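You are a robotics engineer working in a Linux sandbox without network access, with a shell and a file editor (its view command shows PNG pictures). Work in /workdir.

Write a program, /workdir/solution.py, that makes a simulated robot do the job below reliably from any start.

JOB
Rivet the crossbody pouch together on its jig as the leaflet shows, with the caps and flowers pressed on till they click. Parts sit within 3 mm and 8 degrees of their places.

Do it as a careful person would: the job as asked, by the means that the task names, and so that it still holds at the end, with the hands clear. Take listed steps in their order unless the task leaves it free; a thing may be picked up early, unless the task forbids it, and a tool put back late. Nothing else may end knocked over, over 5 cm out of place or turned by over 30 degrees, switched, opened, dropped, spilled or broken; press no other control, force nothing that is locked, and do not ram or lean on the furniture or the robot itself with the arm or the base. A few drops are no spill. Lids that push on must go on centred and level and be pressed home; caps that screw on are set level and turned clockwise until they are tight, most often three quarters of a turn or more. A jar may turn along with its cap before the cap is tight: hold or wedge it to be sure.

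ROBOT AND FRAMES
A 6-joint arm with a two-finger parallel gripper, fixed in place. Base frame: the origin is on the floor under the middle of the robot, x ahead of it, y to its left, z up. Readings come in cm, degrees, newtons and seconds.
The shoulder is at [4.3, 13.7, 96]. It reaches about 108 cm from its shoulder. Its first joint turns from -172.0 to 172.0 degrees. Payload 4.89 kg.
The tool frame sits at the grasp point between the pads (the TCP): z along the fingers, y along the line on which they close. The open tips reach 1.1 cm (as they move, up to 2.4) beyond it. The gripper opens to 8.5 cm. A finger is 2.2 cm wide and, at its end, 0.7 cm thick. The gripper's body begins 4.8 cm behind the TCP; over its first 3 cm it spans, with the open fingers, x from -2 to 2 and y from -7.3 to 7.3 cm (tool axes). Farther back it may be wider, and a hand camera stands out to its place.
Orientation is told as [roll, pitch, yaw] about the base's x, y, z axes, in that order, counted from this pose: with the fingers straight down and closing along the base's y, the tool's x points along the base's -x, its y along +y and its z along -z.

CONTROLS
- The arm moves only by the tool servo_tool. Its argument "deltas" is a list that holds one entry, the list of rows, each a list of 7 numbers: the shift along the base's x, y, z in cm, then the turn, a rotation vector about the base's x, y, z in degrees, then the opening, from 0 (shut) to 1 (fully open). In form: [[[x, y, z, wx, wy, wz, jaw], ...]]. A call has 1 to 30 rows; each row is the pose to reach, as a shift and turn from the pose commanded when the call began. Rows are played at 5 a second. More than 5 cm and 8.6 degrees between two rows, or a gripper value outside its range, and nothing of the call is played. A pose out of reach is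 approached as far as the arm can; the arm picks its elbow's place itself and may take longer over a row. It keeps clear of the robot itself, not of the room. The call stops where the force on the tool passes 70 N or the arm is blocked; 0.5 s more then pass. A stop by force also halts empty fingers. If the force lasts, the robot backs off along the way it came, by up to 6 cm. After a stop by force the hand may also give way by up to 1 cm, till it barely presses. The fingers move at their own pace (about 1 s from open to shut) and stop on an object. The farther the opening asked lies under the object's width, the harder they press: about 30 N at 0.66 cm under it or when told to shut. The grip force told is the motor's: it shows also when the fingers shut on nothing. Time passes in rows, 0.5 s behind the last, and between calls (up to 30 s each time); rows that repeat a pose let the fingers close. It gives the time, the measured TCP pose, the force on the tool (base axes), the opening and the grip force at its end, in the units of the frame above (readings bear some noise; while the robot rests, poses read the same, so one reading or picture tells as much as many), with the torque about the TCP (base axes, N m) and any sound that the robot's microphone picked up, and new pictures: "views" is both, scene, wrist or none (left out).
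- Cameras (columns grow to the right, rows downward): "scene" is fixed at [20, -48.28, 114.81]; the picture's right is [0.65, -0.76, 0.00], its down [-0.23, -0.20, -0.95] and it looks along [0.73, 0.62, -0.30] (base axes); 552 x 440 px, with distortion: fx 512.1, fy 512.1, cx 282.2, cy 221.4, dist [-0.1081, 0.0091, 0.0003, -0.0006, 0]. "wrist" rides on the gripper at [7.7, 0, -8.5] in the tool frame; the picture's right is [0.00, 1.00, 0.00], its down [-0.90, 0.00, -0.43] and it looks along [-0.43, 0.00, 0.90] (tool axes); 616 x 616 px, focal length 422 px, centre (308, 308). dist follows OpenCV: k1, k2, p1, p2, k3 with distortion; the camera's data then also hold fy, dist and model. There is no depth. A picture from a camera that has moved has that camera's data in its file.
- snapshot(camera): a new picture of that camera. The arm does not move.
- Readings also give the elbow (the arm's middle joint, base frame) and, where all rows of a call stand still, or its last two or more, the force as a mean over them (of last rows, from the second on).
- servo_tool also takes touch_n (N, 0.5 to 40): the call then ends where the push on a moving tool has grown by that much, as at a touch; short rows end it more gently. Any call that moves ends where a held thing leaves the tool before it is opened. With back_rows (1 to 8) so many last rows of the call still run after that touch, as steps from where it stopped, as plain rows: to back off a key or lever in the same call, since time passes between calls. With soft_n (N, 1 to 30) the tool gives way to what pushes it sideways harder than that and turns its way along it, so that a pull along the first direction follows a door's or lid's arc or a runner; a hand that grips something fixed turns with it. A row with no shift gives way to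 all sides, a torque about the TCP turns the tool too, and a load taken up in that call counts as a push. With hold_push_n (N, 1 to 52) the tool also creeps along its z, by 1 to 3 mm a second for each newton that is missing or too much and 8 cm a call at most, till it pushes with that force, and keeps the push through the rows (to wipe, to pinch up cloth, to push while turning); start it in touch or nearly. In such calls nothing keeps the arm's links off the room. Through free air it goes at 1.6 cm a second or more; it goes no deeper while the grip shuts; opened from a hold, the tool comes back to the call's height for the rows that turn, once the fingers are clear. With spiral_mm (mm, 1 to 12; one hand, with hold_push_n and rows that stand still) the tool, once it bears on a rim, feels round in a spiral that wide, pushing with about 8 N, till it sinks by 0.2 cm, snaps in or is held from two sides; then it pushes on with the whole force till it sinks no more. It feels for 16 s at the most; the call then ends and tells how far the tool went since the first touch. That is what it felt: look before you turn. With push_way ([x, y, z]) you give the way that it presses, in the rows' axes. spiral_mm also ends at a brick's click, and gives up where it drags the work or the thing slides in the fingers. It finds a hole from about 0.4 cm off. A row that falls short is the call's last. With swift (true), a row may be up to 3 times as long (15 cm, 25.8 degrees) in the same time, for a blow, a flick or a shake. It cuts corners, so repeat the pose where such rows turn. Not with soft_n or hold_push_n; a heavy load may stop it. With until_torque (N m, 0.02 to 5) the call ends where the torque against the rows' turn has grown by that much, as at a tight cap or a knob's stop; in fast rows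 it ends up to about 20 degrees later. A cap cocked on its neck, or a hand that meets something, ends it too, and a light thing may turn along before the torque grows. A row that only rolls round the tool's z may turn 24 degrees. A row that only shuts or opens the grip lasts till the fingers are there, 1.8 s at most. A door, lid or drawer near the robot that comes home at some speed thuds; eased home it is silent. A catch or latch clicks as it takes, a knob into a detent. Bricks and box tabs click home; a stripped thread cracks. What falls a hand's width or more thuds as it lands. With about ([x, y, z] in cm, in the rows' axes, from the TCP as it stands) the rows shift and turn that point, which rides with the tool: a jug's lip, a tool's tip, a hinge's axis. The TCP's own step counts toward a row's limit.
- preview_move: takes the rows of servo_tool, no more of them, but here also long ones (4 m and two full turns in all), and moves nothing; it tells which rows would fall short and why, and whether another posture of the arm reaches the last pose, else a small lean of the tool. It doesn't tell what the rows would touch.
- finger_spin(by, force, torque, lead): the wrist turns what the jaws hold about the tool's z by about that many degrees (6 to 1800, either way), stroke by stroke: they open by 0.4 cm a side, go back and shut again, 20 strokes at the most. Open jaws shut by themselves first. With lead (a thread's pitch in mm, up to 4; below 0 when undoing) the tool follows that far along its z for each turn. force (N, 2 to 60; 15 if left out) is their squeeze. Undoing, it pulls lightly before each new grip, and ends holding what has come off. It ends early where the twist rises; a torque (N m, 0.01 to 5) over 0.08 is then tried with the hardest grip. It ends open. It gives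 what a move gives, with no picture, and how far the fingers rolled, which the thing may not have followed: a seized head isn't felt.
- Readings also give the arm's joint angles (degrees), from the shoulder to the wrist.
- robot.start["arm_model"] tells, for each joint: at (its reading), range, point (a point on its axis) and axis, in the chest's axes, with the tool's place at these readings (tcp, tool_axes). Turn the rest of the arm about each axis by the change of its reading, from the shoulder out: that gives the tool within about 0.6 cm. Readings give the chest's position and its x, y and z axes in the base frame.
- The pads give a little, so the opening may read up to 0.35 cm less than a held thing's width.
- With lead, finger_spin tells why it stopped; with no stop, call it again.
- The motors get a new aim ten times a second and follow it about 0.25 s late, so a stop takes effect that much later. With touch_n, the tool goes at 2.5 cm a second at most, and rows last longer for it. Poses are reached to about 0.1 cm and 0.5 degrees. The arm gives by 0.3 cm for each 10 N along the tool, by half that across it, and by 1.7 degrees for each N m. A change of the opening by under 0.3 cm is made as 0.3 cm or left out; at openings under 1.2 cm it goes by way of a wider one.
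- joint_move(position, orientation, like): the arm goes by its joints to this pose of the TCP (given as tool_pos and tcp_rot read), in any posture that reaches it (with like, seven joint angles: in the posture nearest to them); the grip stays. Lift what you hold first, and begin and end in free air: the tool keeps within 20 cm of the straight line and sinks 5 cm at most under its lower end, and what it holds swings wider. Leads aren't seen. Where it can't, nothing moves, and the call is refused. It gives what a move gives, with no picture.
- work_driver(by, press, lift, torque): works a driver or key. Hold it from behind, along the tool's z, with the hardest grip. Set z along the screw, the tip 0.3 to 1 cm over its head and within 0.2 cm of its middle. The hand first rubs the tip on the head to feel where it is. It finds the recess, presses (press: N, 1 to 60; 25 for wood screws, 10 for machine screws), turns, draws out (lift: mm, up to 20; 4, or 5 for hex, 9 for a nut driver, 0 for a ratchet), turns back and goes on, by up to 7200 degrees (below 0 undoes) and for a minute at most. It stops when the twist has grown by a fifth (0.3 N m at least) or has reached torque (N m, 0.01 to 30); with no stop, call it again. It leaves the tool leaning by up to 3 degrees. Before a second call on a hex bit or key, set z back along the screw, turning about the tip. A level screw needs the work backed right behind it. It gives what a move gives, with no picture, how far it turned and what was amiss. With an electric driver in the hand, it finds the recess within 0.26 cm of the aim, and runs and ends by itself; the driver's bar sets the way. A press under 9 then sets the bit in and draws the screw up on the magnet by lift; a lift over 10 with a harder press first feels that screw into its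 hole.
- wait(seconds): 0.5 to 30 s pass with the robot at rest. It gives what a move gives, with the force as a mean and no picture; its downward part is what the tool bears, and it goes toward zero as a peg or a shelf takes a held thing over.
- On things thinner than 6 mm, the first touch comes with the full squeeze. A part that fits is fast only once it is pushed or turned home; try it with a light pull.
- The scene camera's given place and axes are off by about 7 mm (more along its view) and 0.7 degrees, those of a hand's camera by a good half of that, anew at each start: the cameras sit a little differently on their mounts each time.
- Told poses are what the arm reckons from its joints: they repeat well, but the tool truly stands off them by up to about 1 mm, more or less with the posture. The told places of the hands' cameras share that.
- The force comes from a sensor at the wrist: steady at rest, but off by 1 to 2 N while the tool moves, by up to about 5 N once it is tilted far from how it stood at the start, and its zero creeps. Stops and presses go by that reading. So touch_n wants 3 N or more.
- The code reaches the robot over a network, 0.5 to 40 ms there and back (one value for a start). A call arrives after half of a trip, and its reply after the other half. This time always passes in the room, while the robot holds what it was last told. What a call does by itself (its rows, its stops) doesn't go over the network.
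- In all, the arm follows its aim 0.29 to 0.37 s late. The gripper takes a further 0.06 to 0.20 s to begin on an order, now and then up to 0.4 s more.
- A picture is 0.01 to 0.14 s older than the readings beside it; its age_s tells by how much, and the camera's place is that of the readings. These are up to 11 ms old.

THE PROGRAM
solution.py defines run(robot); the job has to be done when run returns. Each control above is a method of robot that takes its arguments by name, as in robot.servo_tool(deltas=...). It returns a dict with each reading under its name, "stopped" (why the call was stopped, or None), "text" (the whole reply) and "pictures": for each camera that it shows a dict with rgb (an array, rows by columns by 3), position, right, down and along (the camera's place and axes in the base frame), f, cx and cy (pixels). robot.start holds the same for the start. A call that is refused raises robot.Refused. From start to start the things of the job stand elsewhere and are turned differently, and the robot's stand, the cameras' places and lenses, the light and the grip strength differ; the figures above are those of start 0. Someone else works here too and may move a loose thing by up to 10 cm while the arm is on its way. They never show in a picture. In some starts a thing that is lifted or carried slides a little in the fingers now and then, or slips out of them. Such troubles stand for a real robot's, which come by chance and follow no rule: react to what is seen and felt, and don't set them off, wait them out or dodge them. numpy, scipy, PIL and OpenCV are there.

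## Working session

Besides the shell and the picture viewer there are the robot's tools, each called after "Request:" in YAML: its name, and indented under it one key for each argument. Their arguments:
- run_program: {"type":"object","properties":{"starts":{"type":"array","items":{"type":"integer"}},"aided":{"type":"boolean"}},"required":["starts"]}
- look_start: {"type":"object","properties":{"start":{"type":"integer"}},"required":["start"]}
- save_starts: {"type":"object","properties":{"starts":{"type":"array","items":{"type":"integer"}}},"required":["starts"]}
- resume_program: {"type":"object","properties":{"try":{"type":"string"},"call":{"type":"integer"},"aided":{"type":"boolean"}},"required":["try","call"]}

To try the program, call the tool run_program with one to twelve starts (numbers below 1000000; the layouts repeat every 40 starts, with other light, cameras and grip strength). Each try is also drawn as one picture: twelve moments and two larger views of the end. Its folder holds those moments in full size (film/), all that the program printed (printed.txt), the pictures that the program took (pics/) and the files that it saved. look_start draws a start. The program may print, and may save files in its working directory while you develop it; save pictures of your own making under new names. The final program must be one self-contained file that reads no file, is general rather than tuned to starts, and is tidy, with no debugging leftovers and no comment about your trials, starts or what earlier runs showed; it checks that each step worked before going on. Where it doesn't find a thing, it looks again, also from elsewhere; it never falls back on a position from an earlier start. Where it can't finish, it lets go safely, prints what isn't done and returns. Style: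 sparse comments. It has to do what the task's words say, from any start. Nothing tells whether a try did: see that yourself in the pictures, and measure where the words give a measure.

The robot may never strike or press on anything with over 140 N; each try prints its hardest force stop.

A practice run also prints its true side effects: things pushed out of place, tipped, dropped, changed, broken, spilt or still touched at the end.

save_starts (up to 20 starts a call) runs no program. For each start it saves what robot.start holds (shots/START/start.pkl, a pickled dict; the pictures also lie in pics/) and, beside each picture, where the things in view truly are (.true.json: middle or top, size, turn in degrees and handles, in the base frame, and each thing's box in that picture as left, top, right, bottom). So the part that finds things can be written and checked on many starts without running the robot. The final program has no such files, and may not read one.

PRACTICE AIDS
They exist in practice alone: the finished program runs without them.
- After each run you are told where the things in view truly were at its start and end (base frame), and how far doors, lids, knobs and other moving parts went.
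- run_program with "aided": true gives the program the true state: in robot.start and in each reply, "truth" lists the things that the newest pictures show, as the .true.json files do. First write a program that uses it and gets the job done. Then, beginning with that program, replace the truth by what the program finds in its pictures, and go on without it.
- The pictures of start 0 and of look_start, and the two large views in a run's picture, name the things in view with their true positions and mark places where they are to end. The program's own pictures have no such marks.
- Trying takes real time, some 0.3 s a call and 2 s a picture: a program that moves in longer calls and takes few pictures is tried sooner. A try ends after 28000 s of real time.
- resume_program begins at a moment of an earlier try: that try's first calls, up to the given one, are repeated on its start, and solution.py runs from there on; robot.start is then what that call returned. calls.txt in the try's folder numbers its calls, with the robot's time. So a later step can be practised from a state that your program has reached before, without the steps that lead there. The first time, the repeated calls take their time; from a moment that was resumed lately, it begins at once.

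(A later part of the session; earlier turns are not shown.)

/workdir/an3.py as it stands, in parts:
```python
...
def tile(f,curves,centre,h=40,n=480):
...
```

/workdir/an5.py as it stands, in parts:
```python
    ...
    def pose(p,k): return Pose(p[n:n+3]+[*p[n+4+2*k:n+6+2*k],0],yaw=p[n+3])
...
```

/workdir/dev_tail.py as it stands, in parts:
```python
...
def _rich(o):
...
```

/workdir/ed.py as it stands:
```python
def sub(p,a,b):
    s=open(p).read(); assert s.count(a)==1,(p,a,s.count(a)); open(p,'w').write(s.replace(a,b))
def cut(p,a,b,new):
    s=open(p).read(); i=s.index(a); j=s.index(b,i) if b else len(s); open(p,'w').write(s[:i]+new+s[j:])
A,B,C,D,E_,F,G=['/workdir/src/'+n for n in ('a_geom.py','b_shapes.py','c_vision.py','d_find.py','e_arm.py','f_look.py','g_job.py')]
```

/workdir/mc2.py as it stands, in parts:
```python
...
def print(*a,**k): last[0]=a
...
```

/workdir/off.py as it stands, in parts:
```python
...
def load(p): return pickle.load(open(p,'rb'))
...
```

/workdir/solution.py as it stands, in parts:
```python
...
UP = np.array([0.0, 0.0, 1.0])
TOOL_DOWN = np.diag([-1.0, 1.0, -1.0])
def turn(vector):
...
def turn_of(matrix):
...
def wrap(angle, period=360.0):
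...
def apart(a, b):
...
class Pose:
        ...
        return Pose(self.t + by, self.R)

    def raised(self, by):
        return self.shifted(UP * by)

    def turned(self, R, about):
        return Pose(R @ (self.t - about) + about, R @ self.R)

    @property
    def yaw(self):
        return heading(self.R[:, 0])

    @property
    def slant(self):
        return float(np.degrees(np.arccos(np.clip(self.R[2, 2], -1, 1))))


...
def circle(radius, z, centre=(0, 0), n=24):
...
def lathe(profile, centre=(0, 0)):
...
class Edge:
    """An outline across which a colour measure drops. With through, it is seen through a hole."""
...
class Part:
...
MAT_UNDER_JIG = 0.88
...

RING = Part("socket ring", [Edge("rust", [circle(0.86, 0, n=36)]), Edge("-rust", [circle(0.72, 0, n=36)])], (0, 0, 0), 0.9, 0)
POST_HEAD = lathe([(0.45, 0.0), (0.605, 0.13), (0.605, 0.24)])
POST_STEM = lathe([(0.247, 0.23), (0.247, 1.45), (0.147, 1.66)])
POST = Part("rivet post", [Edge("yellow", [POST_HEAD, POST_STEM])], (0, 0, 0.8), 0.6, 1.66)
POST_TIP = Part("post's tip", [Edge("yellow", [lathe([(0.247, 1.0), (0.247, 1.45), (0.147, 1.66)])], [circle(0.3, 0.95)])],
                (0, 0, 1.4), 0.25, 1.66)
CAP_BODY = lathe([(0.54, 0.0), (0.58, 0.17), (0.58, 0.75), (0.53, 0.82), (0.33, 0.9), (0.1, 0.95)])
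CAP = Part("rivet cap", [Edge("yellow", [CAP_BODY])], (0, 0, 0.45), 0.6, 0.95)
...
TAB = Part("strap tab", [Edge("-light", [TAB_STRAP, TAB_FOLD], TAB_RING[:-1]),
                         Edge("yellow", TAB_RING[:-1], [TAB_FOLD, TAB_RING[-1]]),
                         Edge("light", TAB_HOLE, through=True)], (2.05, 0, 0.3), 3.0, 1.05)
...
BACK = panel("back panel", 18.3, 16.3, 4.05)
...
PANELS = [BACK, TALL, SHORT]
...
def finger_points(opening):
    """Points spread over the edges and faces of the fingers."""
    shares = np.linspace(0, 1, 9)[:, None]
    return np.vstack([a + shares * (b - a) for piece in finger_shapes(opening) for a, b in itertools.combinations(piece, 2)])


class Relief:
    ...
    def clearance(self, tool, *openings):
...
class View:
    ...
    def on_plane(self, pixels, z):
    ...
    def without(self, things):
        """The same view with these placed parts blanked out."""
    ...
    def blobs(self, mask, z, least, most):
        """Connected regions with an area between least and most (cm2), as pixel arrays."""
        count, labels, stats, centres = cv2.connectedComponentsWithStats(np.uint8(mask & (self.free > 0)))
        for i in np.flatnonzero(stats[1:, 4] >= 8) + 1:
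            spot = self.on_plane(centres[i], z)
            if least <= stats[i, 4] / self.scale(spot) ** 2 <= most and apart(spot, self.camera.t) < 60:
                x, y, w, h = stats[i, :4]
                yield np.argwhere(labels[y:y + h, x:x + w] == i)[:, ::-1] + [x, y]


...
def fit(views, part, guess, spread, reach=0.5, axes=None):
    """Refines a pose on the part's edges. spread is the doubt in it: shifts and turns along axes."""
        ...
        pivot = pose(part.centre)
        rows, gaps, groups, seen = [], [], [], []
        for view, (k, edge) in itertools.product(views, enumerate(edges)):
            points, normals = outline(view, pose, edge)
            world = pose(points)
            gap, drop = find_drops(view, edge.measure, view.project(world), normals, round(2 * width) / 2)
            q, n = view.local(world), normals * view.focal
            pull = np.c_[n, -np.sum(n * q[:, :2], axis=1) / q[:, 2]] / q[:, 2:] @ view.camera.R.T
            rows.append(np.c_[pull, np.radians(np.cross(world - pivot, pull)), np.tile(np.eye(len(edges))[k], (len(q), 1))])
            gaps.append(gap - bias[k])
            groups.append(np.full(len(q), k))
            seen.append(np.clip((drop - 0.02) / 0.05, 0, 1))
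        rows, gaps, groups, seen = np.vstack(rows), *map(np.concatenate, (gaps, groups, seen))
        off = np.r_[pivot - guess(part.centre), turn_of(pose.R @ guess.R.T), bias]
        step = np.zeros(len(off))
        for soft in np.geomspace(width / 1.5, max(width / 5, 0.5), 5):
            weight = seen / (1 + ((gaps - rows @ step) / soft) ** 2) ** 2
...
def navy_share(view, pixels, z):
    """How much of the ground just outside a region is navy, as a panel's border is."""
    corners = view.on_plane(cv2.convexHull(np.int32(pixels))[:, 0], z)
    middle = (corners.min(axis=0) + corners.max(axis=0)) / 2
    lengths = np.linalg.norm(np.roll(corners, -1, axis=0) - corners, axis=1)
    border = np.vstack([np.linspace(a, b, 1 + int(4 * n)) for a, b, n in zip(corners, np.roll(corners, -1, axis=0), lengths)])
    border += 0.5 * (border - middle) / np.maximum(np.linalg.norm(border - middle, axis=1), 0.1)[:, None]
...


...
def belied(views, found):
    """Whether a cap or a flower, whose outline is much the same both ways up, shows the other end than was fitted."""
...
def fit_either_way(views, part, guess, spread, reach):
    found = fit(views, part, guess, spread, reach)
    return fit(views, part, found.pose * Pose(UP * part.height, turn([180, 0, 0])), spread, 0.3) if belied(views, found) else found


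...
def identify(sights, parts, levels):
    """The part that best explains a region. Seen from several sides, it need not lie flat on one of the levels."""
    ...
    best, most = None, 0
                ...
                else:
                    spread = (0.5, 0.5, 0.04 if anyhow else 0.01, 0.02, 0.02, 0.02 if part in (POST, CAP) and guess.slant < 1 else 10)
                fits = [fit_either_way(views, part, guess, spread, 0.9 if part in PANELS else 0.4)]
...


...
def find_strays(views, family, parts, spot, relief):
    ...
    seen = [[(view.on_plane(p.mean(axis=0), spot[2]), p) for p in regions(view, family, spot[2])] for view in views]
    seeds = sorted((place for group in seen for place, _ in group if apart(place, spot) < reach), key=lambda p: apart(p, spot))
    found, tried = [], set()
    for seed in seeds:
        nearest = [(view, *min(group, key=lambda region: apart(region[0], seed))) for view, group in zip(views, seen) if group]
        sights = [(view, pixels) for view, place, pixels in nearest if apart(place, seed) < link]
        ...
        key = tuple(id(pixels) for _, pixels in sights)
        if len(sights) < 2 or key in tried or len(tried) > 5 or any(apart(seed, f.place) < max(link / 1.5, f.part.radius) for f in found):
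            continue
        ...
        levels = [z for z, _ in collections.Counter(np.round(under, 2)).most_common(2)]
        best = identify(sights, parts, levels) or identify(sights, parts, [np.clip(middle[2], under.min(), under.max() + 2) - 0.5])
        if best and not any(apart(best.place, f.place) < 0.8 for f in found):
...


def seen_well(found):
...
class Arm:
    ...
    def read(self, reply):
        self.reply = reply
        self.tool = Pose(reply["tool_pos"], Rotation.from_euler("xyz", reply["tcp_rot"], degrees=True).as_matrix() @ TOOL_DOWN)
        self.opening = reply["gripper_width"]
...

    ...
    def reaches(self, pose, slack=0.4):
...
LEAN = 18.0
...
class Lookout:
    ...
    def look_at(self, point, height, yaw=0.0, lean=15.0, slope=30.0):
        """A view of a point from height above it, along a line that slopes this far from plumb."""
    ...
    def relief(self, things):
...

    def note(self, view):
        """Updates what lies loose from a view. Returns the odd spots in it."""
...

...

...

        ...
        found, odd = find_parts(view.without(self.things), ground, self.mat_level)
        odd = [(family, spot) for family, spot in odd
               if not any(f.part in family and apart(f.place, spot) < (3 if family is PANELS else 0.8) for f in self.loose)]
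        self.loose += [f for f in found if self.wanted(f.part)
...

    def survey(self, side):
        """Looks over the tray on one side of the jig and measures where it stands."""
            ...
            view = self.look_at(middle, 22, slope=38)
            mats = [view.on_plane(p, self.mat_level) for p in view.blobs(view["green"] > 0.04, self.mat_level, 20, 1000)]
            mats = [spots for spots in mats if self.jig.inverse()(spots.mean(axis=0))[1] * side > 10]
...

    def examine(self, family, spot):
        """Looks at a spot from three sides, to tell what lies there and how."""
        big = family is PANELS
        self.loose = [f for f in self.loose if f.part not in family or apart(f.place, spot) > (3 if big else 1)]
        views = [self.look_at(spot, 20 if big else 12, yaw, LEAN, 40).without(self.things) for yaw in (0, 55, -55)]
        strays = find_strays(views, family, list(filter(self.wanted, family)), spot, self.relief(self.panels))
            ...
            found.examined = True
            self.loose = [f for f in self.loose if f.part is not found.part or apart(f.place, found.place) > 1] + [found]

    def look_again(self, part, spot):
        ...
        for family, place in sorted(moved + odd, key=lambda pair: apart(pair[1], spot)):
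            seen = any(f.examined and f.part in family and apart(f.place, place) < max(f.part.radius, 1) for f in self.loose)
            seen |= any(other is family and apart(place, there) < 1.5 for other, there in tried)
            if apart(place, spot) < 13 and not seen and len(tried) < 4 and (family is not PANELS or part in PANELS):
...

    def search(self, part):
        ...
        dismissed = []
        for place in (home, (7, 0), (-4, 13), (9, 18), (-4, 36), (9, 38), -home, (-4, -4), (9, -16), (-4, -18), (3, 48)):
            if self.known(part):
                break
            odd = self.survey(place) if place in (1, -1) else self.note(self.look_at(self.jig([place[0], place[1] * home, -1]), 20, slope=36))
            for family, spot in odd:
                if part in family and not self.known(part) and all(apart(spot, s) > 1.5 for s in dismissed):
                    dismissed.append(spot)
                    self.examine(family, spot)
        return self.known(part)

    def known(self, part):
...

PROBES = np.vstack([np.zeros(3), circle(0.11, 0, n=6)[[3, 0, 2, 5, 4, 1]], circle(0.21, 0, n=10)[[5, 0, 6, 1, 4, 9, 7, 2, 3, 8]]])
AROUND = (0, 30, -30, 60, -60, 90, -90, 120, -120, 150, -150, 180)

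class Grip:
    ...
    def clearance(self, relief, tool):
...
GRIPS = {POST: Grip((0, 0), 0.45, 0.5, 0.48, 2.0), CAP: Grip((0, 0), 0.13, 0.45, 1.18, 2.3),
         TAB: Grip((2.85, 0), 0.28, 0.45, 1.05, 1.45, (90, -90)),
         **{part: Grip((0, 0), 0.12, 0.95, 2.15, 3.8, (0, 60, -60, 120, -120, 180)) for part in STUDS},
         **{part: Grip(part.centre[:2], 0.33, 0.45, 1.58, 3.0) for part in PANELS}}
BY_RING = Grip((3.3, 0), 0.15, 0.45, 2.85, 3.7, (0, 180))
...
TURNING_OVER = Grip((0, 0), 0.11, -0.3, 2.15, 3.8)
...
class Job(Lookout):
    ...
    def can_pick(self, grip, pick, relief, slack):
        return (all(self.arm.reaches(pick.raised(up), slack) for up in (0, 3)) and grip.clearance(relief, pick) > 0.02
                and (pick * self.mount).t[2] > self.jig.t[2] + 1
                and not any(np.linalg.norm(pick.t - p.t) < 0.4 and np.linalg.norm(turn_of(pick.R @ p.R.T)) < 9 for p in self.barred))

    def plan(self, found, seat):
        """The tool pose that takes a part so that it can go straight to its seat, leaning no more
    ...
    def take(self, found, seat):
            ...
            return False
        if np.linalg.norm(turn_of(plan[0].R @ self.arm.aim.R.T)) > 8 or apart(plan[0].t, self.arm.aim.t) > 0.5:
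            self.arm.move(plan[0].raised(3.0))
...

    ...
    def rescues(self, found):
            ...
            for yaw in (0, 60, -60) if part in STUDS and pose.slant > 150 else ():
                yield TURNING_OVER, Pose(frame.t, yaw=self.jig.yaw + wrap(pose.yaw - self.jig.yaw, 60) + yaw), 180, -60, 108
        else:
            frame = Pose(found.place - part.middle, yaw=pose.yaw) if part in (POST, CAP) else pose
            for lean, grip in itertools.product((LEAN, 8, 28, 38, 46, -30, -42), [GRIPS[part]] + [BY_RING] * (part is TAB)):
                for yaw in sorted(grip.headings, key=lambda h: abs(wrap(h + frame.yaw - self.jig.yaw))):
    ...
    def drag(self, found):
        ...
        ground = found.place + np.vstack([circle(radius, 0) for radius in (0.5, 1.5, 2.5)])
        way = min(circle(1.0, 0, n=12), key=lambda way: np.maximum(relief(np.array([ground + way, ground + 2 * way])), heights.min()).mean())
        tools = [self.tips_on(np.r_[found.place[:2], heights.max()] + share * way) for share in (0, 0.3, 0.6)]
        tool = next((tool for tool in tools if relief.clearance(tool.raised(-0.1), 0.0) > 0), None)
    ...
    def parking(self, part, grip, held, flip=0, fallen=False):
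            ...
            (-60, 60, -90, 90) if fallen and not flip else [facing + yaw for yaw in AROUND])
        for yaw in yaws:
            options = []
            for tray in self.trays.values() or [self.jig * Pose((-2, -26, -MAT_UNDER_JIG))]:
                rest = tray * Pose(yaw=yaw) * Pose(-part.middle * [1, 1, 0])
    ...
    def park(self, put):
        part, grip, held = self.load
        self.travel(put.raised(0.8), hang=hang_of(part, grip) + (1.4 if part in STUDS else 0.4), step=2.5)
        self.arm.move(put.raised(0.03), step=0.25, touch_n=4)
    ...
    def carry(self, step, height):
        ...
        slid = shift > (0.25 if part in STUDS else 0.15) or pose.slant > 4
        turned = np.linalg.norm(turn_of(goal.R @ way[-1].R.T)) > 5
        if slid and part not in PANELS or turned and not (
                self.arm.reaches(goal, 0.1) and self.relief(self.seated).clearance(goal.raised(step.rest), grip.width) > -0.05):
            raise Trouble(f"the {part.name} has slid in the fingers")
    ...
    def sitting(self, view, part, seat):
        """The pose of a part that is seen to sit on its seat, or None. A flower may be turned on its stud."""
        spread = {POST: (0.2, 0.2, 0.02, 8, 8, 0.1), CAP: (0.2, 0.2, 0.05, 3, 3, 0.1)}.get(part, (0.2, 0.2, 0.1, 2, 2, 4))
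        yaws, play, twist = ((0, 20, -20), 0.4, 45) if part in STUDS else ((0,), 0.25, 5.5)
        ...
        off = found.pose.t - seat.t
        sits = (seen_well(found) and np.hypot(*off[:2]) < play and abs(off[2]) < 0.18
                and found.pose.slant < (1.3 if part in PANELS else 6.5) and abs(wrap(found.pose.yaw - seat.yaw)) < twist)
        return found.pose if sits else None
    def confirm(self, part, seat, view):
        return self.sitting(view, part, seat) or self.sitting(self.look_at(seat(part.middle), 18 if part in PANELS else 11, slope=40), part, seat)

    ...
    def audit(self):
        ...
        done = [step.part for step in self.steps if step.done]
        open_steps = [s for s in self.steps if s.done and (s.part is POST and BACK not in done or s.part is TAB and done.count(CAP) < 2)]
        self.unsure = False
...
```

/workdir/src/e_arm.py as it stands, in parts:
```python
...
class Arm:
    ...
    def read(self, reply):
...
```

```bash
cd /workdir && cp -r src src_v10 && python - <<'E'
from ed import *
sub(B,'''RING = Part("socket ring", [Edge("rust", [circle(0.86, 0, n=36)]), Edge("-rust", [circle(0.72, 0, n=36)])], (0, 0, 0), 0.9, 0)''',
'''RING = Part("socket ring", [Edge("rust", [circle(0.86, 0, n=36)]), Edge("-rust", [circle(0.72, 0, n=36)])],
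            (0, 0, 0), 0.9, 0)''')
cut(B,'POST_TIP = Part(','CAP_BODY =','''POST_END = lathe([(0.247, 1.0), (0.247, 1.45), (0.147, 1.66)])
POST_TIP = Part("post's tip", [Edge("yellow", [POST_END], [circle(0.3, 0.95)])], (0, 0, 1.4), 0.25, 1.66)
''')
sub(B,'''    return np.vstack([a + shares * (b - a) for piece in finger_shapes(opening) for a, b in itertools.combinations(piece, 2)])''',
'''    return np.vstack([a + shares * (b - a)
                      for piece in finger_shapes(opening) for a, b in itertools.combinations(piece, 2)])''')
sub(C,'''            rows.append(np.c_[pull, np.radians(np.cross(world - pivot, pull)), np.tile(np.eye(len(edges))[k], (len(q), 1))])''',
'''            twist = np.radians(np.cross(world - pivot, pull))
            rows.append(np.c_[pull, twist, np.tile(np.eye(len(edges))[k], (len(q), 1))])''')
sub(C,'''        count, labels, stats, centres = cv2''','''        _, labels, stats, centres = cv2''')
sub(D,'''    lengths = np.linalg.norm(np.roll(corners, -1, axis=0) - corners, axis=1)
    border = np.vstack([np.linspace(a, b, 1 + int(4 * n)) for a, b, n in zip(corners, np.roll(corners, -1, axis=0), lengths)])''',
'''    sides = zip(corners, np.roll(corners, -1, axis=0))
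    border = np.vstack([np.linspace(a, b, 1 + int(4 * apart(a, b))) for a, b in sides])''')
sub(D,'''    return fit(views, part, found.pose * Pose(UP * part.height, turn([180, 0, 0])), spread, 0.3) if belied(views, found) else found''',
'''    if belied(views, found):
        return fit(views, part, found.pose * Pose(UP * part.height, turn([180, 0, 0])), spread, 0.3)
    return found''')
sub(D,'''                    spread = (0.5, 0.5, 0.04 if anyhow else 0.01, 0.02, 0.02, 0.02 if part in (POST, CAP) and guess.slant < 1 else 10)''',
'''                    spin = 0.02 if part in (POST, CAP) and guess.slant < 1 else 10
                    spread = (0.5, 0.5, 0.04 if anyhow else 0.01, 0.02, 0.02, spin)''')
sub(D,'''    seeds = sorted((place for group in seen for place, _ in group if apart(place, spot) < reach), key=lambda p: apart(p, spot))
    found, tried = [], set()
    for seed in seeds:
        nearest = [(view, *min(group, key=lambda region: apart(region[0], seed))) for view, group in zip(views, seen) if group]''',
'''    seeds = [place for group in seen for place, _ in group if apart(place, spot) < reach]
    found, tried = [], set()
    for seed in sorted(seeds, key=lambda place: apart(place, spot)):
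        nearest = [(view, *min(group, key=lambda region: apart(region[0], seed)))
                   for view, group in zip(views, seen) if group]''')
sub(D,'''        if len(sights) < 2 or key in tried or len(tried) > 5 or any(apart(seed, f.place) < max(link / 1.5, f.part.radius) for f in found):''',
'''        explained = any(apart(seed, f.place) < max(link / 1.5, f.part.radius) for f in found)
        if len(sights) < 2 or key in tried or len(tried) > 5 or explained:''')
sub(D,'''        best = identify(sights, parts, levels) or identify(sights, parts, [np.clip(middle[2], under.min(), under.max() + 2) - 0.5])''',
'''        propped = np.clip(middle[2], under.min(), under.max() + 2) - 0.5
        best = identify(sights, parts, levels) or identify(sights, parts, [propped])''')
sub(E_,'''        self.tool = Pose(reply["tool_pos"], Rotation.from_euler("xyz", reply["tcp_rot"], degrees=True).as_matrix() @ TOOL_DOWN)''',
'''        rotation = Rotation.from_euler("xyz", reply["tcp_rot"], degrees=True)
        self.tool = Pose(reply["tool_pos"], rotation.as_matrix() @ TOOL_DOWN)''')
sub(F,'''        odd = [(family, spot) for family, spot in odd
               if not any(f.part in family and apart(f.place, spot) < (3 if family is PANELS else 0.8) for f in self.loose)]''',
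'''        odd = [(family, spot) for family, spot in odd if not self.lying_at(family, spot, 0.8)]''')
sub(F,'''    def note(self, view):''','''    def lying_at(self, family, spot, within):
        within = 3 if family is PANELS else within
        return [f for f in self.loose if f.part in family and apart(f.place, spot) < within]

    def note(self, view):''')
sub(F,'''        self.loose = [f for f in self.loose if f.part not in family or apart(f.place, spot) > (3 if big else 1)]
''','''        self.loose = [f for f in self.loose if f not in self.lying_at(family, spot, 1)]
''')
sub(F,'''        big = family is PANELS
''','')
sub(F,'''        views = [self.look_at(spot, 20 if big else 12, yaw, LEAN, 40).without(self.things) for yaw in (0, 55, -55)]''',
'''        height = 20 if family is PANELS else 12
        views = [self.look_at(spot, height, yaw, LEAN, 40).without(self.things) for yaw in (0, 55, -55)]''')
sub(F,'''            self.loose = [f for f in self.loose if f.part is not found.part or apart(f.place, found.place) > 1] + [found]''',
'''            self.loose = [f for f in self.loose if f not in self.lying_at([found.part], found.place, 1)] + [found]''')
sub(F,'''            mats = [view.on_plane(p, self.mat_level) for p in view.blobs(view["green"] > 0.04, self.mat_level, 20, 1000)]''',
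'''            greens = view.blobs(view["green"] > 0.04, self.mat_level, 20, 1000)
            mats = [view.on_plane(pixels, self.mat_level) for pixels in greens]''')
sub(F,'''            seen = any(f.examined and f.part in family and apart(f.place, place) < max(f.part.radius, 1) for f in self.loose)''',
'''            seen = any(f.examined and f.part in family and apart(f.place, place) < max(f.part.radius, 1)
                       for f in self.loose)''')
sub(F,'''        for place in (home, (7, 0), (-4, 13), (9, 18), (-4, 36), (9, 38), -home, (-4, -4), (9, -16), (-4, -18), (3, 48)):
            if self.known(part):
                break
            odd = self.survey(place) if place in (1, -1) else self.note(self.look_at(self.jig([place[0], place[1] * home, -1]), 20, slope=36))''',
'''        for place in (home, (7, 0), (-4, 13), (9, 18), (-4, 36), (9, 38),
                      -home, (-4, -4), (9, -16), (-4, -18), (3, 48)):
            if self.known(part):
                break
            if place in (home, -home):
                odd = self.survey(place)
            else:
                odd = self.note(self.look_at(self.jig([place[0], place[1] * home, -1]), 20, slope=36))''')
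sub(G,'''PROBES = np.vstack([np.zeros(3), circle(0.11, 0, n=6)[[3, 0, 2, 5, 4, 1]], circle(0.21, 0, n=10)[[5, 0, 6, 1, 4, 9, 7, 2, 3, 8]]])''',
'''PROBES = np.vstack([np.zeros(3), circle(0.11, 0, n=6)[[3, 0, 2, 5, 4, 1]],
                    circle(0.21, 0, n=10)[[5, 0, 6, 1, 4, 9, 7, 2, 3, 8]]])''')
sub(G,'''        return (all(self.arm.reaches(pick.raised(up), slack) for up in (0, 3)) and grip.clearance(relief, pick) > 0.02
                and (pick * self.mount).t[2] > self.jig.t[2] + 1
                and not any(np.linalg.norm(pick.t - p.t) < 0.4 and np.linalg.norm(turn_of(pick.R @ p.R.T)) < 9 for p in self.barred))''',
'''        return (all(self.arm.reaches(pick.raised(up), slack) for up in (0, 3)) and grip.clearance(relief, pick) > 0.02
                and (pick * self.mount).t[2] > self.jig.t[2] + 1
                and not any(np.linalg.norm(pick.t - p.t) < 0.4 and pick.angle_to(p) < 9 for p in self.barred))''')
sub(A,'''    @property
    def yaw(self):''','''    def angle_to(self, other):
        return float(np.linalg.norm(turn_of(self.R @ other.R.T)))

    @property
    def yaw(self):''')
sub(G,'''np.linalg.norm(turn_of(plan[0].R @ self.arm.aim.R.T)) > 8''','''plan[0].angle_to(self.arm.aim) > 8''')
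sub(G,'''        turned = np.linalg.norm(turn_of(goal.R @ way[-1].R.T)) > 5
        if slid and part not in PANELS or turned and not (
                self.arm.reaches(goal, 0.1) and self.relief(self.seated).clearance(goal.raised(step.rest), grip.width) > -0.05):''',
'''        clear = self.relief(self.seated).clearance(goal.raised(step.rest), grip.width) > -0.05
        if slid and part not in PANELS or goal.angle_to(way[-1]) > 5 and not (clear and self.arm.reaches(goal, 0.1)):''')
sub(G,'''                yield TURNING_OVER, Pose(frame.t, yaw=self.jig.yaw + wrap(pose.yaw - self.jig.yaw, 60) + yaw), 180, -60, 108''',
'''                facing = self.jig.yaw + wrap(pose.yaw - self.jig.yaw, 60) + yaw
                yield TURNING_OVER, Pose(frame.t, yaw=facing), 180, -60, 108''')
sub(G,'''            for lean, grip in itertools.product((LEAN, 8, 28, 38, 46, -30, -42), [GRIPS[part]] + [BY_RING] * (part is TAB)):''',
'''            grips = [GRIPS[part], BY_RING] if part is TAB else [GRIPS[part]]
            for lean, grip in itertools.product((LEAN, 8, 28, 38, 46, -30, -42), grips):''')
sub(G,'''        way = min(circle(1.0, 0, n=12), key=lambda way: np.maximum(relief(np.array([ground + way, ground + 2 * way])), heights.min()).mean())''',
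'''        way = min(circle(1.0, 0, n=12),
                  key=lambda way: np.maximum(relief(np.array([ground + way, ground + 2 * way])), heights.min()).mean())''')
sub(G,'''        spread = {POST: (0.2, 0.2, 0.02, 8, 8, 0.1), CAP: (0.2, 0.2, 0.05, 3, 3, 0.1)}.get(part, (0.2, 0.2, 0.1, 2, 2, 4))''',
'''        spread = (0.2, 0.2, *{POST: (0.02, 8, 8, 0.1), CAP: (0.05, 3, 3, 0.1)}.get(part, (0.1, 2, 2, 4)))''')
sub(G,'''        sits = (seen_well(found) and np.hypot(*off[:2]) < play and abs(off[2]) < 0.18
                and found.pose.slant < (1.3 if part in PANELS else 6.5) and abs(wrap(found.pose.yaw - seat.yaw)) < twist)''',
'''        square = found.pose.slant < (1.3 if part in PANELS else 6.5) and abs(wrap(found.pose.yaw - seat.yaw)) < twist
        sits = seen_well(found) and square and np.hypot(*off[:2]) < play and abs(off[2]) < 0.18''')
sub(G,'''        return self.sitting(view, part, seat) or self.sitting(self.look_at(seat(part.middle), 18 if part in PANELS else 11, slope=40), part, seat)''',
'''        """The pose of a seated part, from this view or else from a closer one."""
        return (self.sitting(view, part, seat)
                or self.sitting(self.look_at(seat(part.middle), 18 if part in PANELS else 11, slope=40), part, seat))''')
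sub(G,'''        open_steps = [s for s in self.steps if s.done and (s.part is POST and BACK not in done or s.part is TAB and done.count(CAP) < 2)]''',
'''        unheld = {POST: BACK not in done, TAB: done.count(CAP) < 2}
        open_steps = [step for step in self.steps if step.done and unheld.get(step.part)]''')
sub(G,'''        part, grip, held = self.load
        expected, axes''','''        part, _, held = self.load
        expected, axes''')
E
for f in src/*.py; do awk -v f=$f '!/#DEV/ { if (length($0)>120) print f":"NR": "$0 }' $f; done; python build.py final; sed -n '1030,1110p' solution.py
```

```text
        """Looks farther and farther afield until a loose part of this kind is known."""
        home = 1 if part in (BACK, TALL) else -1
        dismissed = []
        for place in (home, (7, 0), (-4, 13), (9, 18), (-4, 36), (9, 38),
                      -home, (-4, -4), (9, -16), (-4, -18), (3, 48)):
            if self.known(part):
                break
            if place in (home, -home):
                odd = self.survey(place)
            else:
                odd = self.note(self.look_at(self.jig([place[0], place[1] * home, -1]), 20, slope=36))
            for family, spot in odd:
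                if part in family and not self.known(part) and all(apart(spot, s) > 1.5 for s in dismissed):
                    dismissed.append(spot)
                    self.examine(family, spot)
        return self.known(part)

    def known(self, part):
        return [f for f in self.loose if f.part is part]

    def find(self, part, near):
        """The loose part of a kind that is nearest to a point."""
        if not self.search(part):
            self.loose = []
            if not self.search(part):
                raise Unfinished(f"no {part.name} could be found")
        return min(self.known(part), key=lambda f: (self.refusals(f), not f.examined, apart(f.place, near)))

    def refusals(self, found):
        return sum(part is found.part and apart(place, found.place) < 0.6 for part, place in self.awkward)


PROBES = np.vstack([np.zeros(3), circle(0.11, 0, n=6)[[3, 0, 2, 5, 4, 1]],
                    circle(0.21, 0, n=10)[[5, 0, 6, 1, 4, 9, 7, 2, 3, 8]]])
AROUND = (0, 30, -30, 60, -60, 90, -90, 120, -120, 150, -150, 180)


class Grip:
    """How the pads take a part: their lowest corner stands low over its foot and back from the
    point. They open to gape and shut on width, or on as little as least. They may end short
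    of the depth that a sure hold needs."""

    def __init__(self, point, low, back, width, gape, headings=AROUND, least=None, short=0.0):
        self.point, self.low, self.back = np.array([*point, 0.0]), low, back
        self.width, self.gape, self.headings = width, gape, headings
        self.least, self.short = least or width - 0.3, short

    def tool(self, pose, yaw, lean):
        R, side = leaning(yaw, lean), np.sign(lean)
        corner = self.point + UP * self.low - turn([0, 0, yaw]) @ [side * self.back, 0, 0]
        return pose * Pose(corner - R @ [side * PAD_HALF, 0, tip_reach(self.width)], R)

    def clearance(self, relief, tool):
        return relief.clearance(tool, self.gape, max(self.width, 1.3))


GRIPS = {POST: Grip((0, 0), 0.45, 0.5, 0.48, 2.0), CAP: Grip((0, 0), 0.13, 0.45, 1.18, 2.3),
         TAB: Grip((2.85, 0), 0.28, 0.45, 1.05, 1.45, (90, -90)),
         **{part: Grip((0, 0), 0.12, 0.95, 2.15, 3.8, (0, 60, -60, 120, -120, 180)) for part in STUDS},
         **{part: Grip(part.centre[:2], 0.33, 0.45, 1.58, 3.0) for part in PANELS}}
BY_RING = Grip((3.3, 0), 0.15, 0.45, 2.85, 3.7, (0, 180))
BY_STEM = Grip((-0.8, 0), 0.11, 0.45, 0.48, 1.6)
RIGHTING = Grip((0, 0), 0.11, 0.0, 1.18, 2.3)
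TURNING_OVER = Grip((0, 0), 0.11, -0.3, 2.15, 3.8)
BY_RIM = Grip((0, 0), 0.25, 1.1, 0.85, 1.6)
FELT_FREE, FELT_TOUCH, FELT_SQUEEZE = 3.45, 2.5, 1.6
WAIST = 0.58
DROOP = 3.0


def hang_of(part, grip):
    """How far a held part may reach below the fingertips. A panel can droop from its knob."""
    return grip.low + DROOP * (part in PANELS)


def grips_round(found, frame):
    """Grips that enclose a small part however it lies, with their headings and leans."""
    points = frame.inverse()(found.pose(found.part.solid))
    yaws = sorted(range(-180, 180, 15), key=lambda yaw: abs(wrap(yaw, 90)))
    for lean, yaw in itertools.product((LEAN, 1, -LEAN, 8, -8, 30, -30), yaws):
        along, across, _ = turn([0, 0, yaw]).T
```

```bash
cd /workdir && grep -H NOTRAY runs/03[2-9]*/log.txt runs/04*/log.txt | cut -c6- | sed -E 's/([0-9]\.[0-9])[0-9]+/\1/g' | head -30; cat > /tmp/tr.py <<'E'
exec(open('off.py').read())
import os
c=collections.Counter()
for d in sorted(glob.glob('runs/03[25]*')+glob.glob('runs/04[014]*')):
    f=sorted(glob.glob(d+'/state*.pkl'))
    s=[_rich(load(x)['state']) for x in (f[1],f[-1])]
    c[tuple(tuple(sorted(x['trays'])) for x in s)]+=1
print(c)
E
python /tmp/tr.py
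```

```text
Counter({((-1,), (-1, 1)): 44})
```

```bash
cd /workdir && python - <<'E'
from ed import *
sub(G,'''        for yaw in yaws:
            options = []
            for tray in self.trays.values() or [self.jig * Pose((-2, -26, -MAT_UNDER_JIG))]:''','''        for yaw in yaws if self.trays else ():
            options = []
            for tray in self.trays.values():''')
E
python build.py final; sed -n '/^class Job/,$p' solution.py | sed -n '1,135p'
```

```text
class Job(Lookout):
    def __init__(self, robot):
        super().__init__(robot)
        self.lead = np.array([-0.06, 0.0, 0.0])
        self.load = None
        self.unsure = False
        self.barred = []
        self.tried = collections.Counter()

    def can_pick(self, grip, pick, relief, slack):
        return (all(self.arm.reaches(pick.raised(up), slack) for up in (0, 3)) and grip.clearance(relief, pick) > 0.02
                and (pick * self.mount).t[2] > self.jig.t[2] + 1
                and not any(np.linalg.norm(pick.t - p.t) < 0.4 and pick.angle_to(p) < 9 for p in self.barred))

    def plan(self, found, seat):
        """The tool pose that takes a part so that it can go straight to its seat, leaning no more
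        than the reach needs, and the part's pose as it is taken."""
        part, grip, arm = found.part, GRIPS[found.part], self.arm
        if found.pose.slant > (12 if part in PANELS else 3.5):
            return None
        poses = [found.pose]
        if part in (POST, CAP, *STUDS):
            nearest = seat.yaw + (wrap(found.pose.yaw - seat.yaw, 60) if part in STUDS else 0)
            poses = [Pose(found.pose.t, yaw=nearest + yaw) for yaw in grip.headings]
        yaws = (0, 12, 24, -12, -24, 45, -45) if part in PANELS else (0,)
        relief = self.relief(self.things)
        for slack, lean, yaw in itertools.product((0.9, 0.4, 0.1), np.arange(LEAN, 48, 2.0), yaws):
            place = grip.tool(seat, self.jig.yaw - seat.yaw + yaw, lean)
            for pose in poses if arm.reaches(place.raised(3), slack) and arm.reaches(place, slack) else ():
                pick = pose * seat.inverse() * place
                if self.can_pick(grip, pick, relief, slack):
                    return pick, pose
        return None

    def pinch(self, part, grip, pick, pose):
        """Comes down from above, shuts the fingers and lifts. The part's pose in the tool's frame is kept."""
        arm = self.arm
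        self.load = part, grip, pick.inverse() * pose
        arm.move(pick.raised(1.0), pick, step=0.5, touch_n=6)
        if arm.tool.t[2] > pick.t[2] + 0.15:
            self.barred.append(pick)
            raise Trouble("something is in the fingers' way")
        arm.grip(FELT_SQUEEZE * (part in STUDS and grip.width > 2))
        held = arm.tool.inverse() * pose
        held.t[1] -= held(grip.point)[1]
        self.load = part, grip, held
        if not grip.least < arm.opening < grip.width + 0.3:
            arm.grip(grip.gape)
            raise Trouble(f"the fingers missed the {part.name}")
        arm.held_width = arm.opening
        arm.move(arm.aim.raised(1.6), step=0.6)
        if part in PANELS and pose.slant > 1.5:
            lifted = arm.aim.raised(min(0.25 * pose.slant, 4))
            arm.move(lifted, lifted.turned(turn([0, 0, pose.yaw]) @ pose.R.T, (lifted * held)(grip.point)), step=1.0)

    def take(self, found, seat):
        """Picks up a part so that it can be seated. Where that can't be done, moves it to a better place."""
        part, grip = found.part, GRIPS[found.part]
        plan = self.plan(found, seat)
        if not plan or part is BACK and self.over_jig(found):
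            self.rescue(found)
            return False
        self.load = part, grip, plan[0].inverse() * plan[1]
        self.travel(plan[0].raised(3.0), opening=grip.gape, look=True)
        close = refit(self.view().without(self.things), found, 0.5)
        if not seen_well(close):
            partly_hidden = found.examined and close.share > 0.25 and apart(close.place, found.place) < 0.25
            if not partly_hidden:
                self.barred.append(plan[0])
                raise Trouble(f"the {part.name} is not where it was")
            close = found
        plan = self.plan(close, seat)
        if not plan:
            self.rescue(close)
            return False
        if plan[0].angle_to(self.arm.aim) > 8 or apart(plan[0].t, self.arm.aim.t) > 0.5:
            self.arm.move(plan[0].raised(3.0))
        self.pinch(part, grip, *plan)
        return True

    def over_jig(self, found):
        return found.part in PANELS and abs(self.jig.inverse()(found.place)[1]) < 11.5

    def rescues(self, found):
        """Ways to take a part that lies awkwardly: grip, its frame, tool heading and lean, and the
        turn that stands it up."""
        part, pose = found.part, found.pose
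        if pose.slant > 50 and part not in PANELS:
            foot = pose(UP * (0.18 if part is POST else 0.38) if part in (POST, CAP) else part.middle)
            frame = Pose([*foot[:2], pose(part.solid)[:, 2].min()], yaw=heading(-pose.R[:, 2]))
            for yaw in ((0,) if pose.slant < 150 else AROUND) if part in (POST, CAP) else ():
                if abs(wrap(frame.yaw + yaw - self.jig.yaw)) < 100:
                    yield RIGHTING, frame * Pose(yaw=yaw), 180, -52, min(pose.slant, 97)
            for yaw, lean in ((180, 1), (0, -1)) if part is POST and 90 < pose.slant < 120 else ():
                yield BY_STEM, frame, yaw, lean, 0
            for yaw in (0, 60, -60) if part in STUDS and pose.slant > 150 else ():
                facing = self.jig.yaw + wrap(pose.yaw - self.jig.yaw, 60) + yaw
                yield TURNING_OVER, Pose(frame.t, yaw=facing), 180, -60, 108
        else:
            frame = Pose(found.place - part.middle, yaw=pose.yaw) if part in (POST, CAP) else pose
            grips = [GRIPS[part], BY_RING] if part is TAB else [GRIPS[part]]
            for lean, grip in itertools.product((LEAN, 8, 28, 38, 46, -30, -42), grips):
                for yaw in sorted(grip.headings, key=lambda h: abs(wrap(h + frame.yaw - self.jig.yaw))):
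                    if lean <= LEAN or abs(wrap(yaw + frame.yaw - self.jig.yaw)) < 60:
                        yield grip, frame, yaw, lean, 0
        if part not in PANELS:
            yield from ((grip, frame, yaw, lean, 0) for grip, yaw, lean in grips_round(found, frame))

    def rescue(self, found):
        part, relief = found.part, self.relief(self.things)
        ways = [(self.tried[part, grip.width, yaw, lean] + 4 * (up + grip.short), up, grip, frame, yaw, lean, flip)
                for (grip, frame, yaw, lean, flip), up in itertools.product(self.rescues(found), (0.0, 0.15, 0.3))]
        for _, up, grip, frame, yaw, lean, flip in sorted(ways, key=lambda way: way[0]):
            pick = grip.tool(frame, yaw, lean).raised(up)
            if self.can_pick(grip, pick, relief, 0.1):
                put = self.parking(part, grip, pick.inverse() * frame, flip, found.pose.slant > 50)
                if put:
                    self.load = part, grip, pick.inverse() * frame
                    self.tried[part, grip.width, yaw, lean] += 1
                    self.travel(pick.raised(3.0), opening=grip.gape)
                    self.pinch(part, grip, pick, frame)
                    self.tried.clear()
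                    self.park(put)
                    return
        if self.refusals(found) > 2:
            raise Unfinished(f"a {part.name} lies where the fingers cannot take it")
        self.awkward.append((part, found.place))
        if part not in PANELS and found.examined and not self.make_room(found):
            self.drag(found)
        self.look_again(part, found.place)

    def make_room(self, found):
        """Slides a tray a little aside if a part is hemmed in between it and the jig. Returns whether it did."""
        side = 1 if self.jig.inverse()(found.place)[1] > 0 else -1
        if side not in self.trays:
```

```bash
cd /workdir && python build.py && cp -r src src_v11
```

```text
(no output)
```

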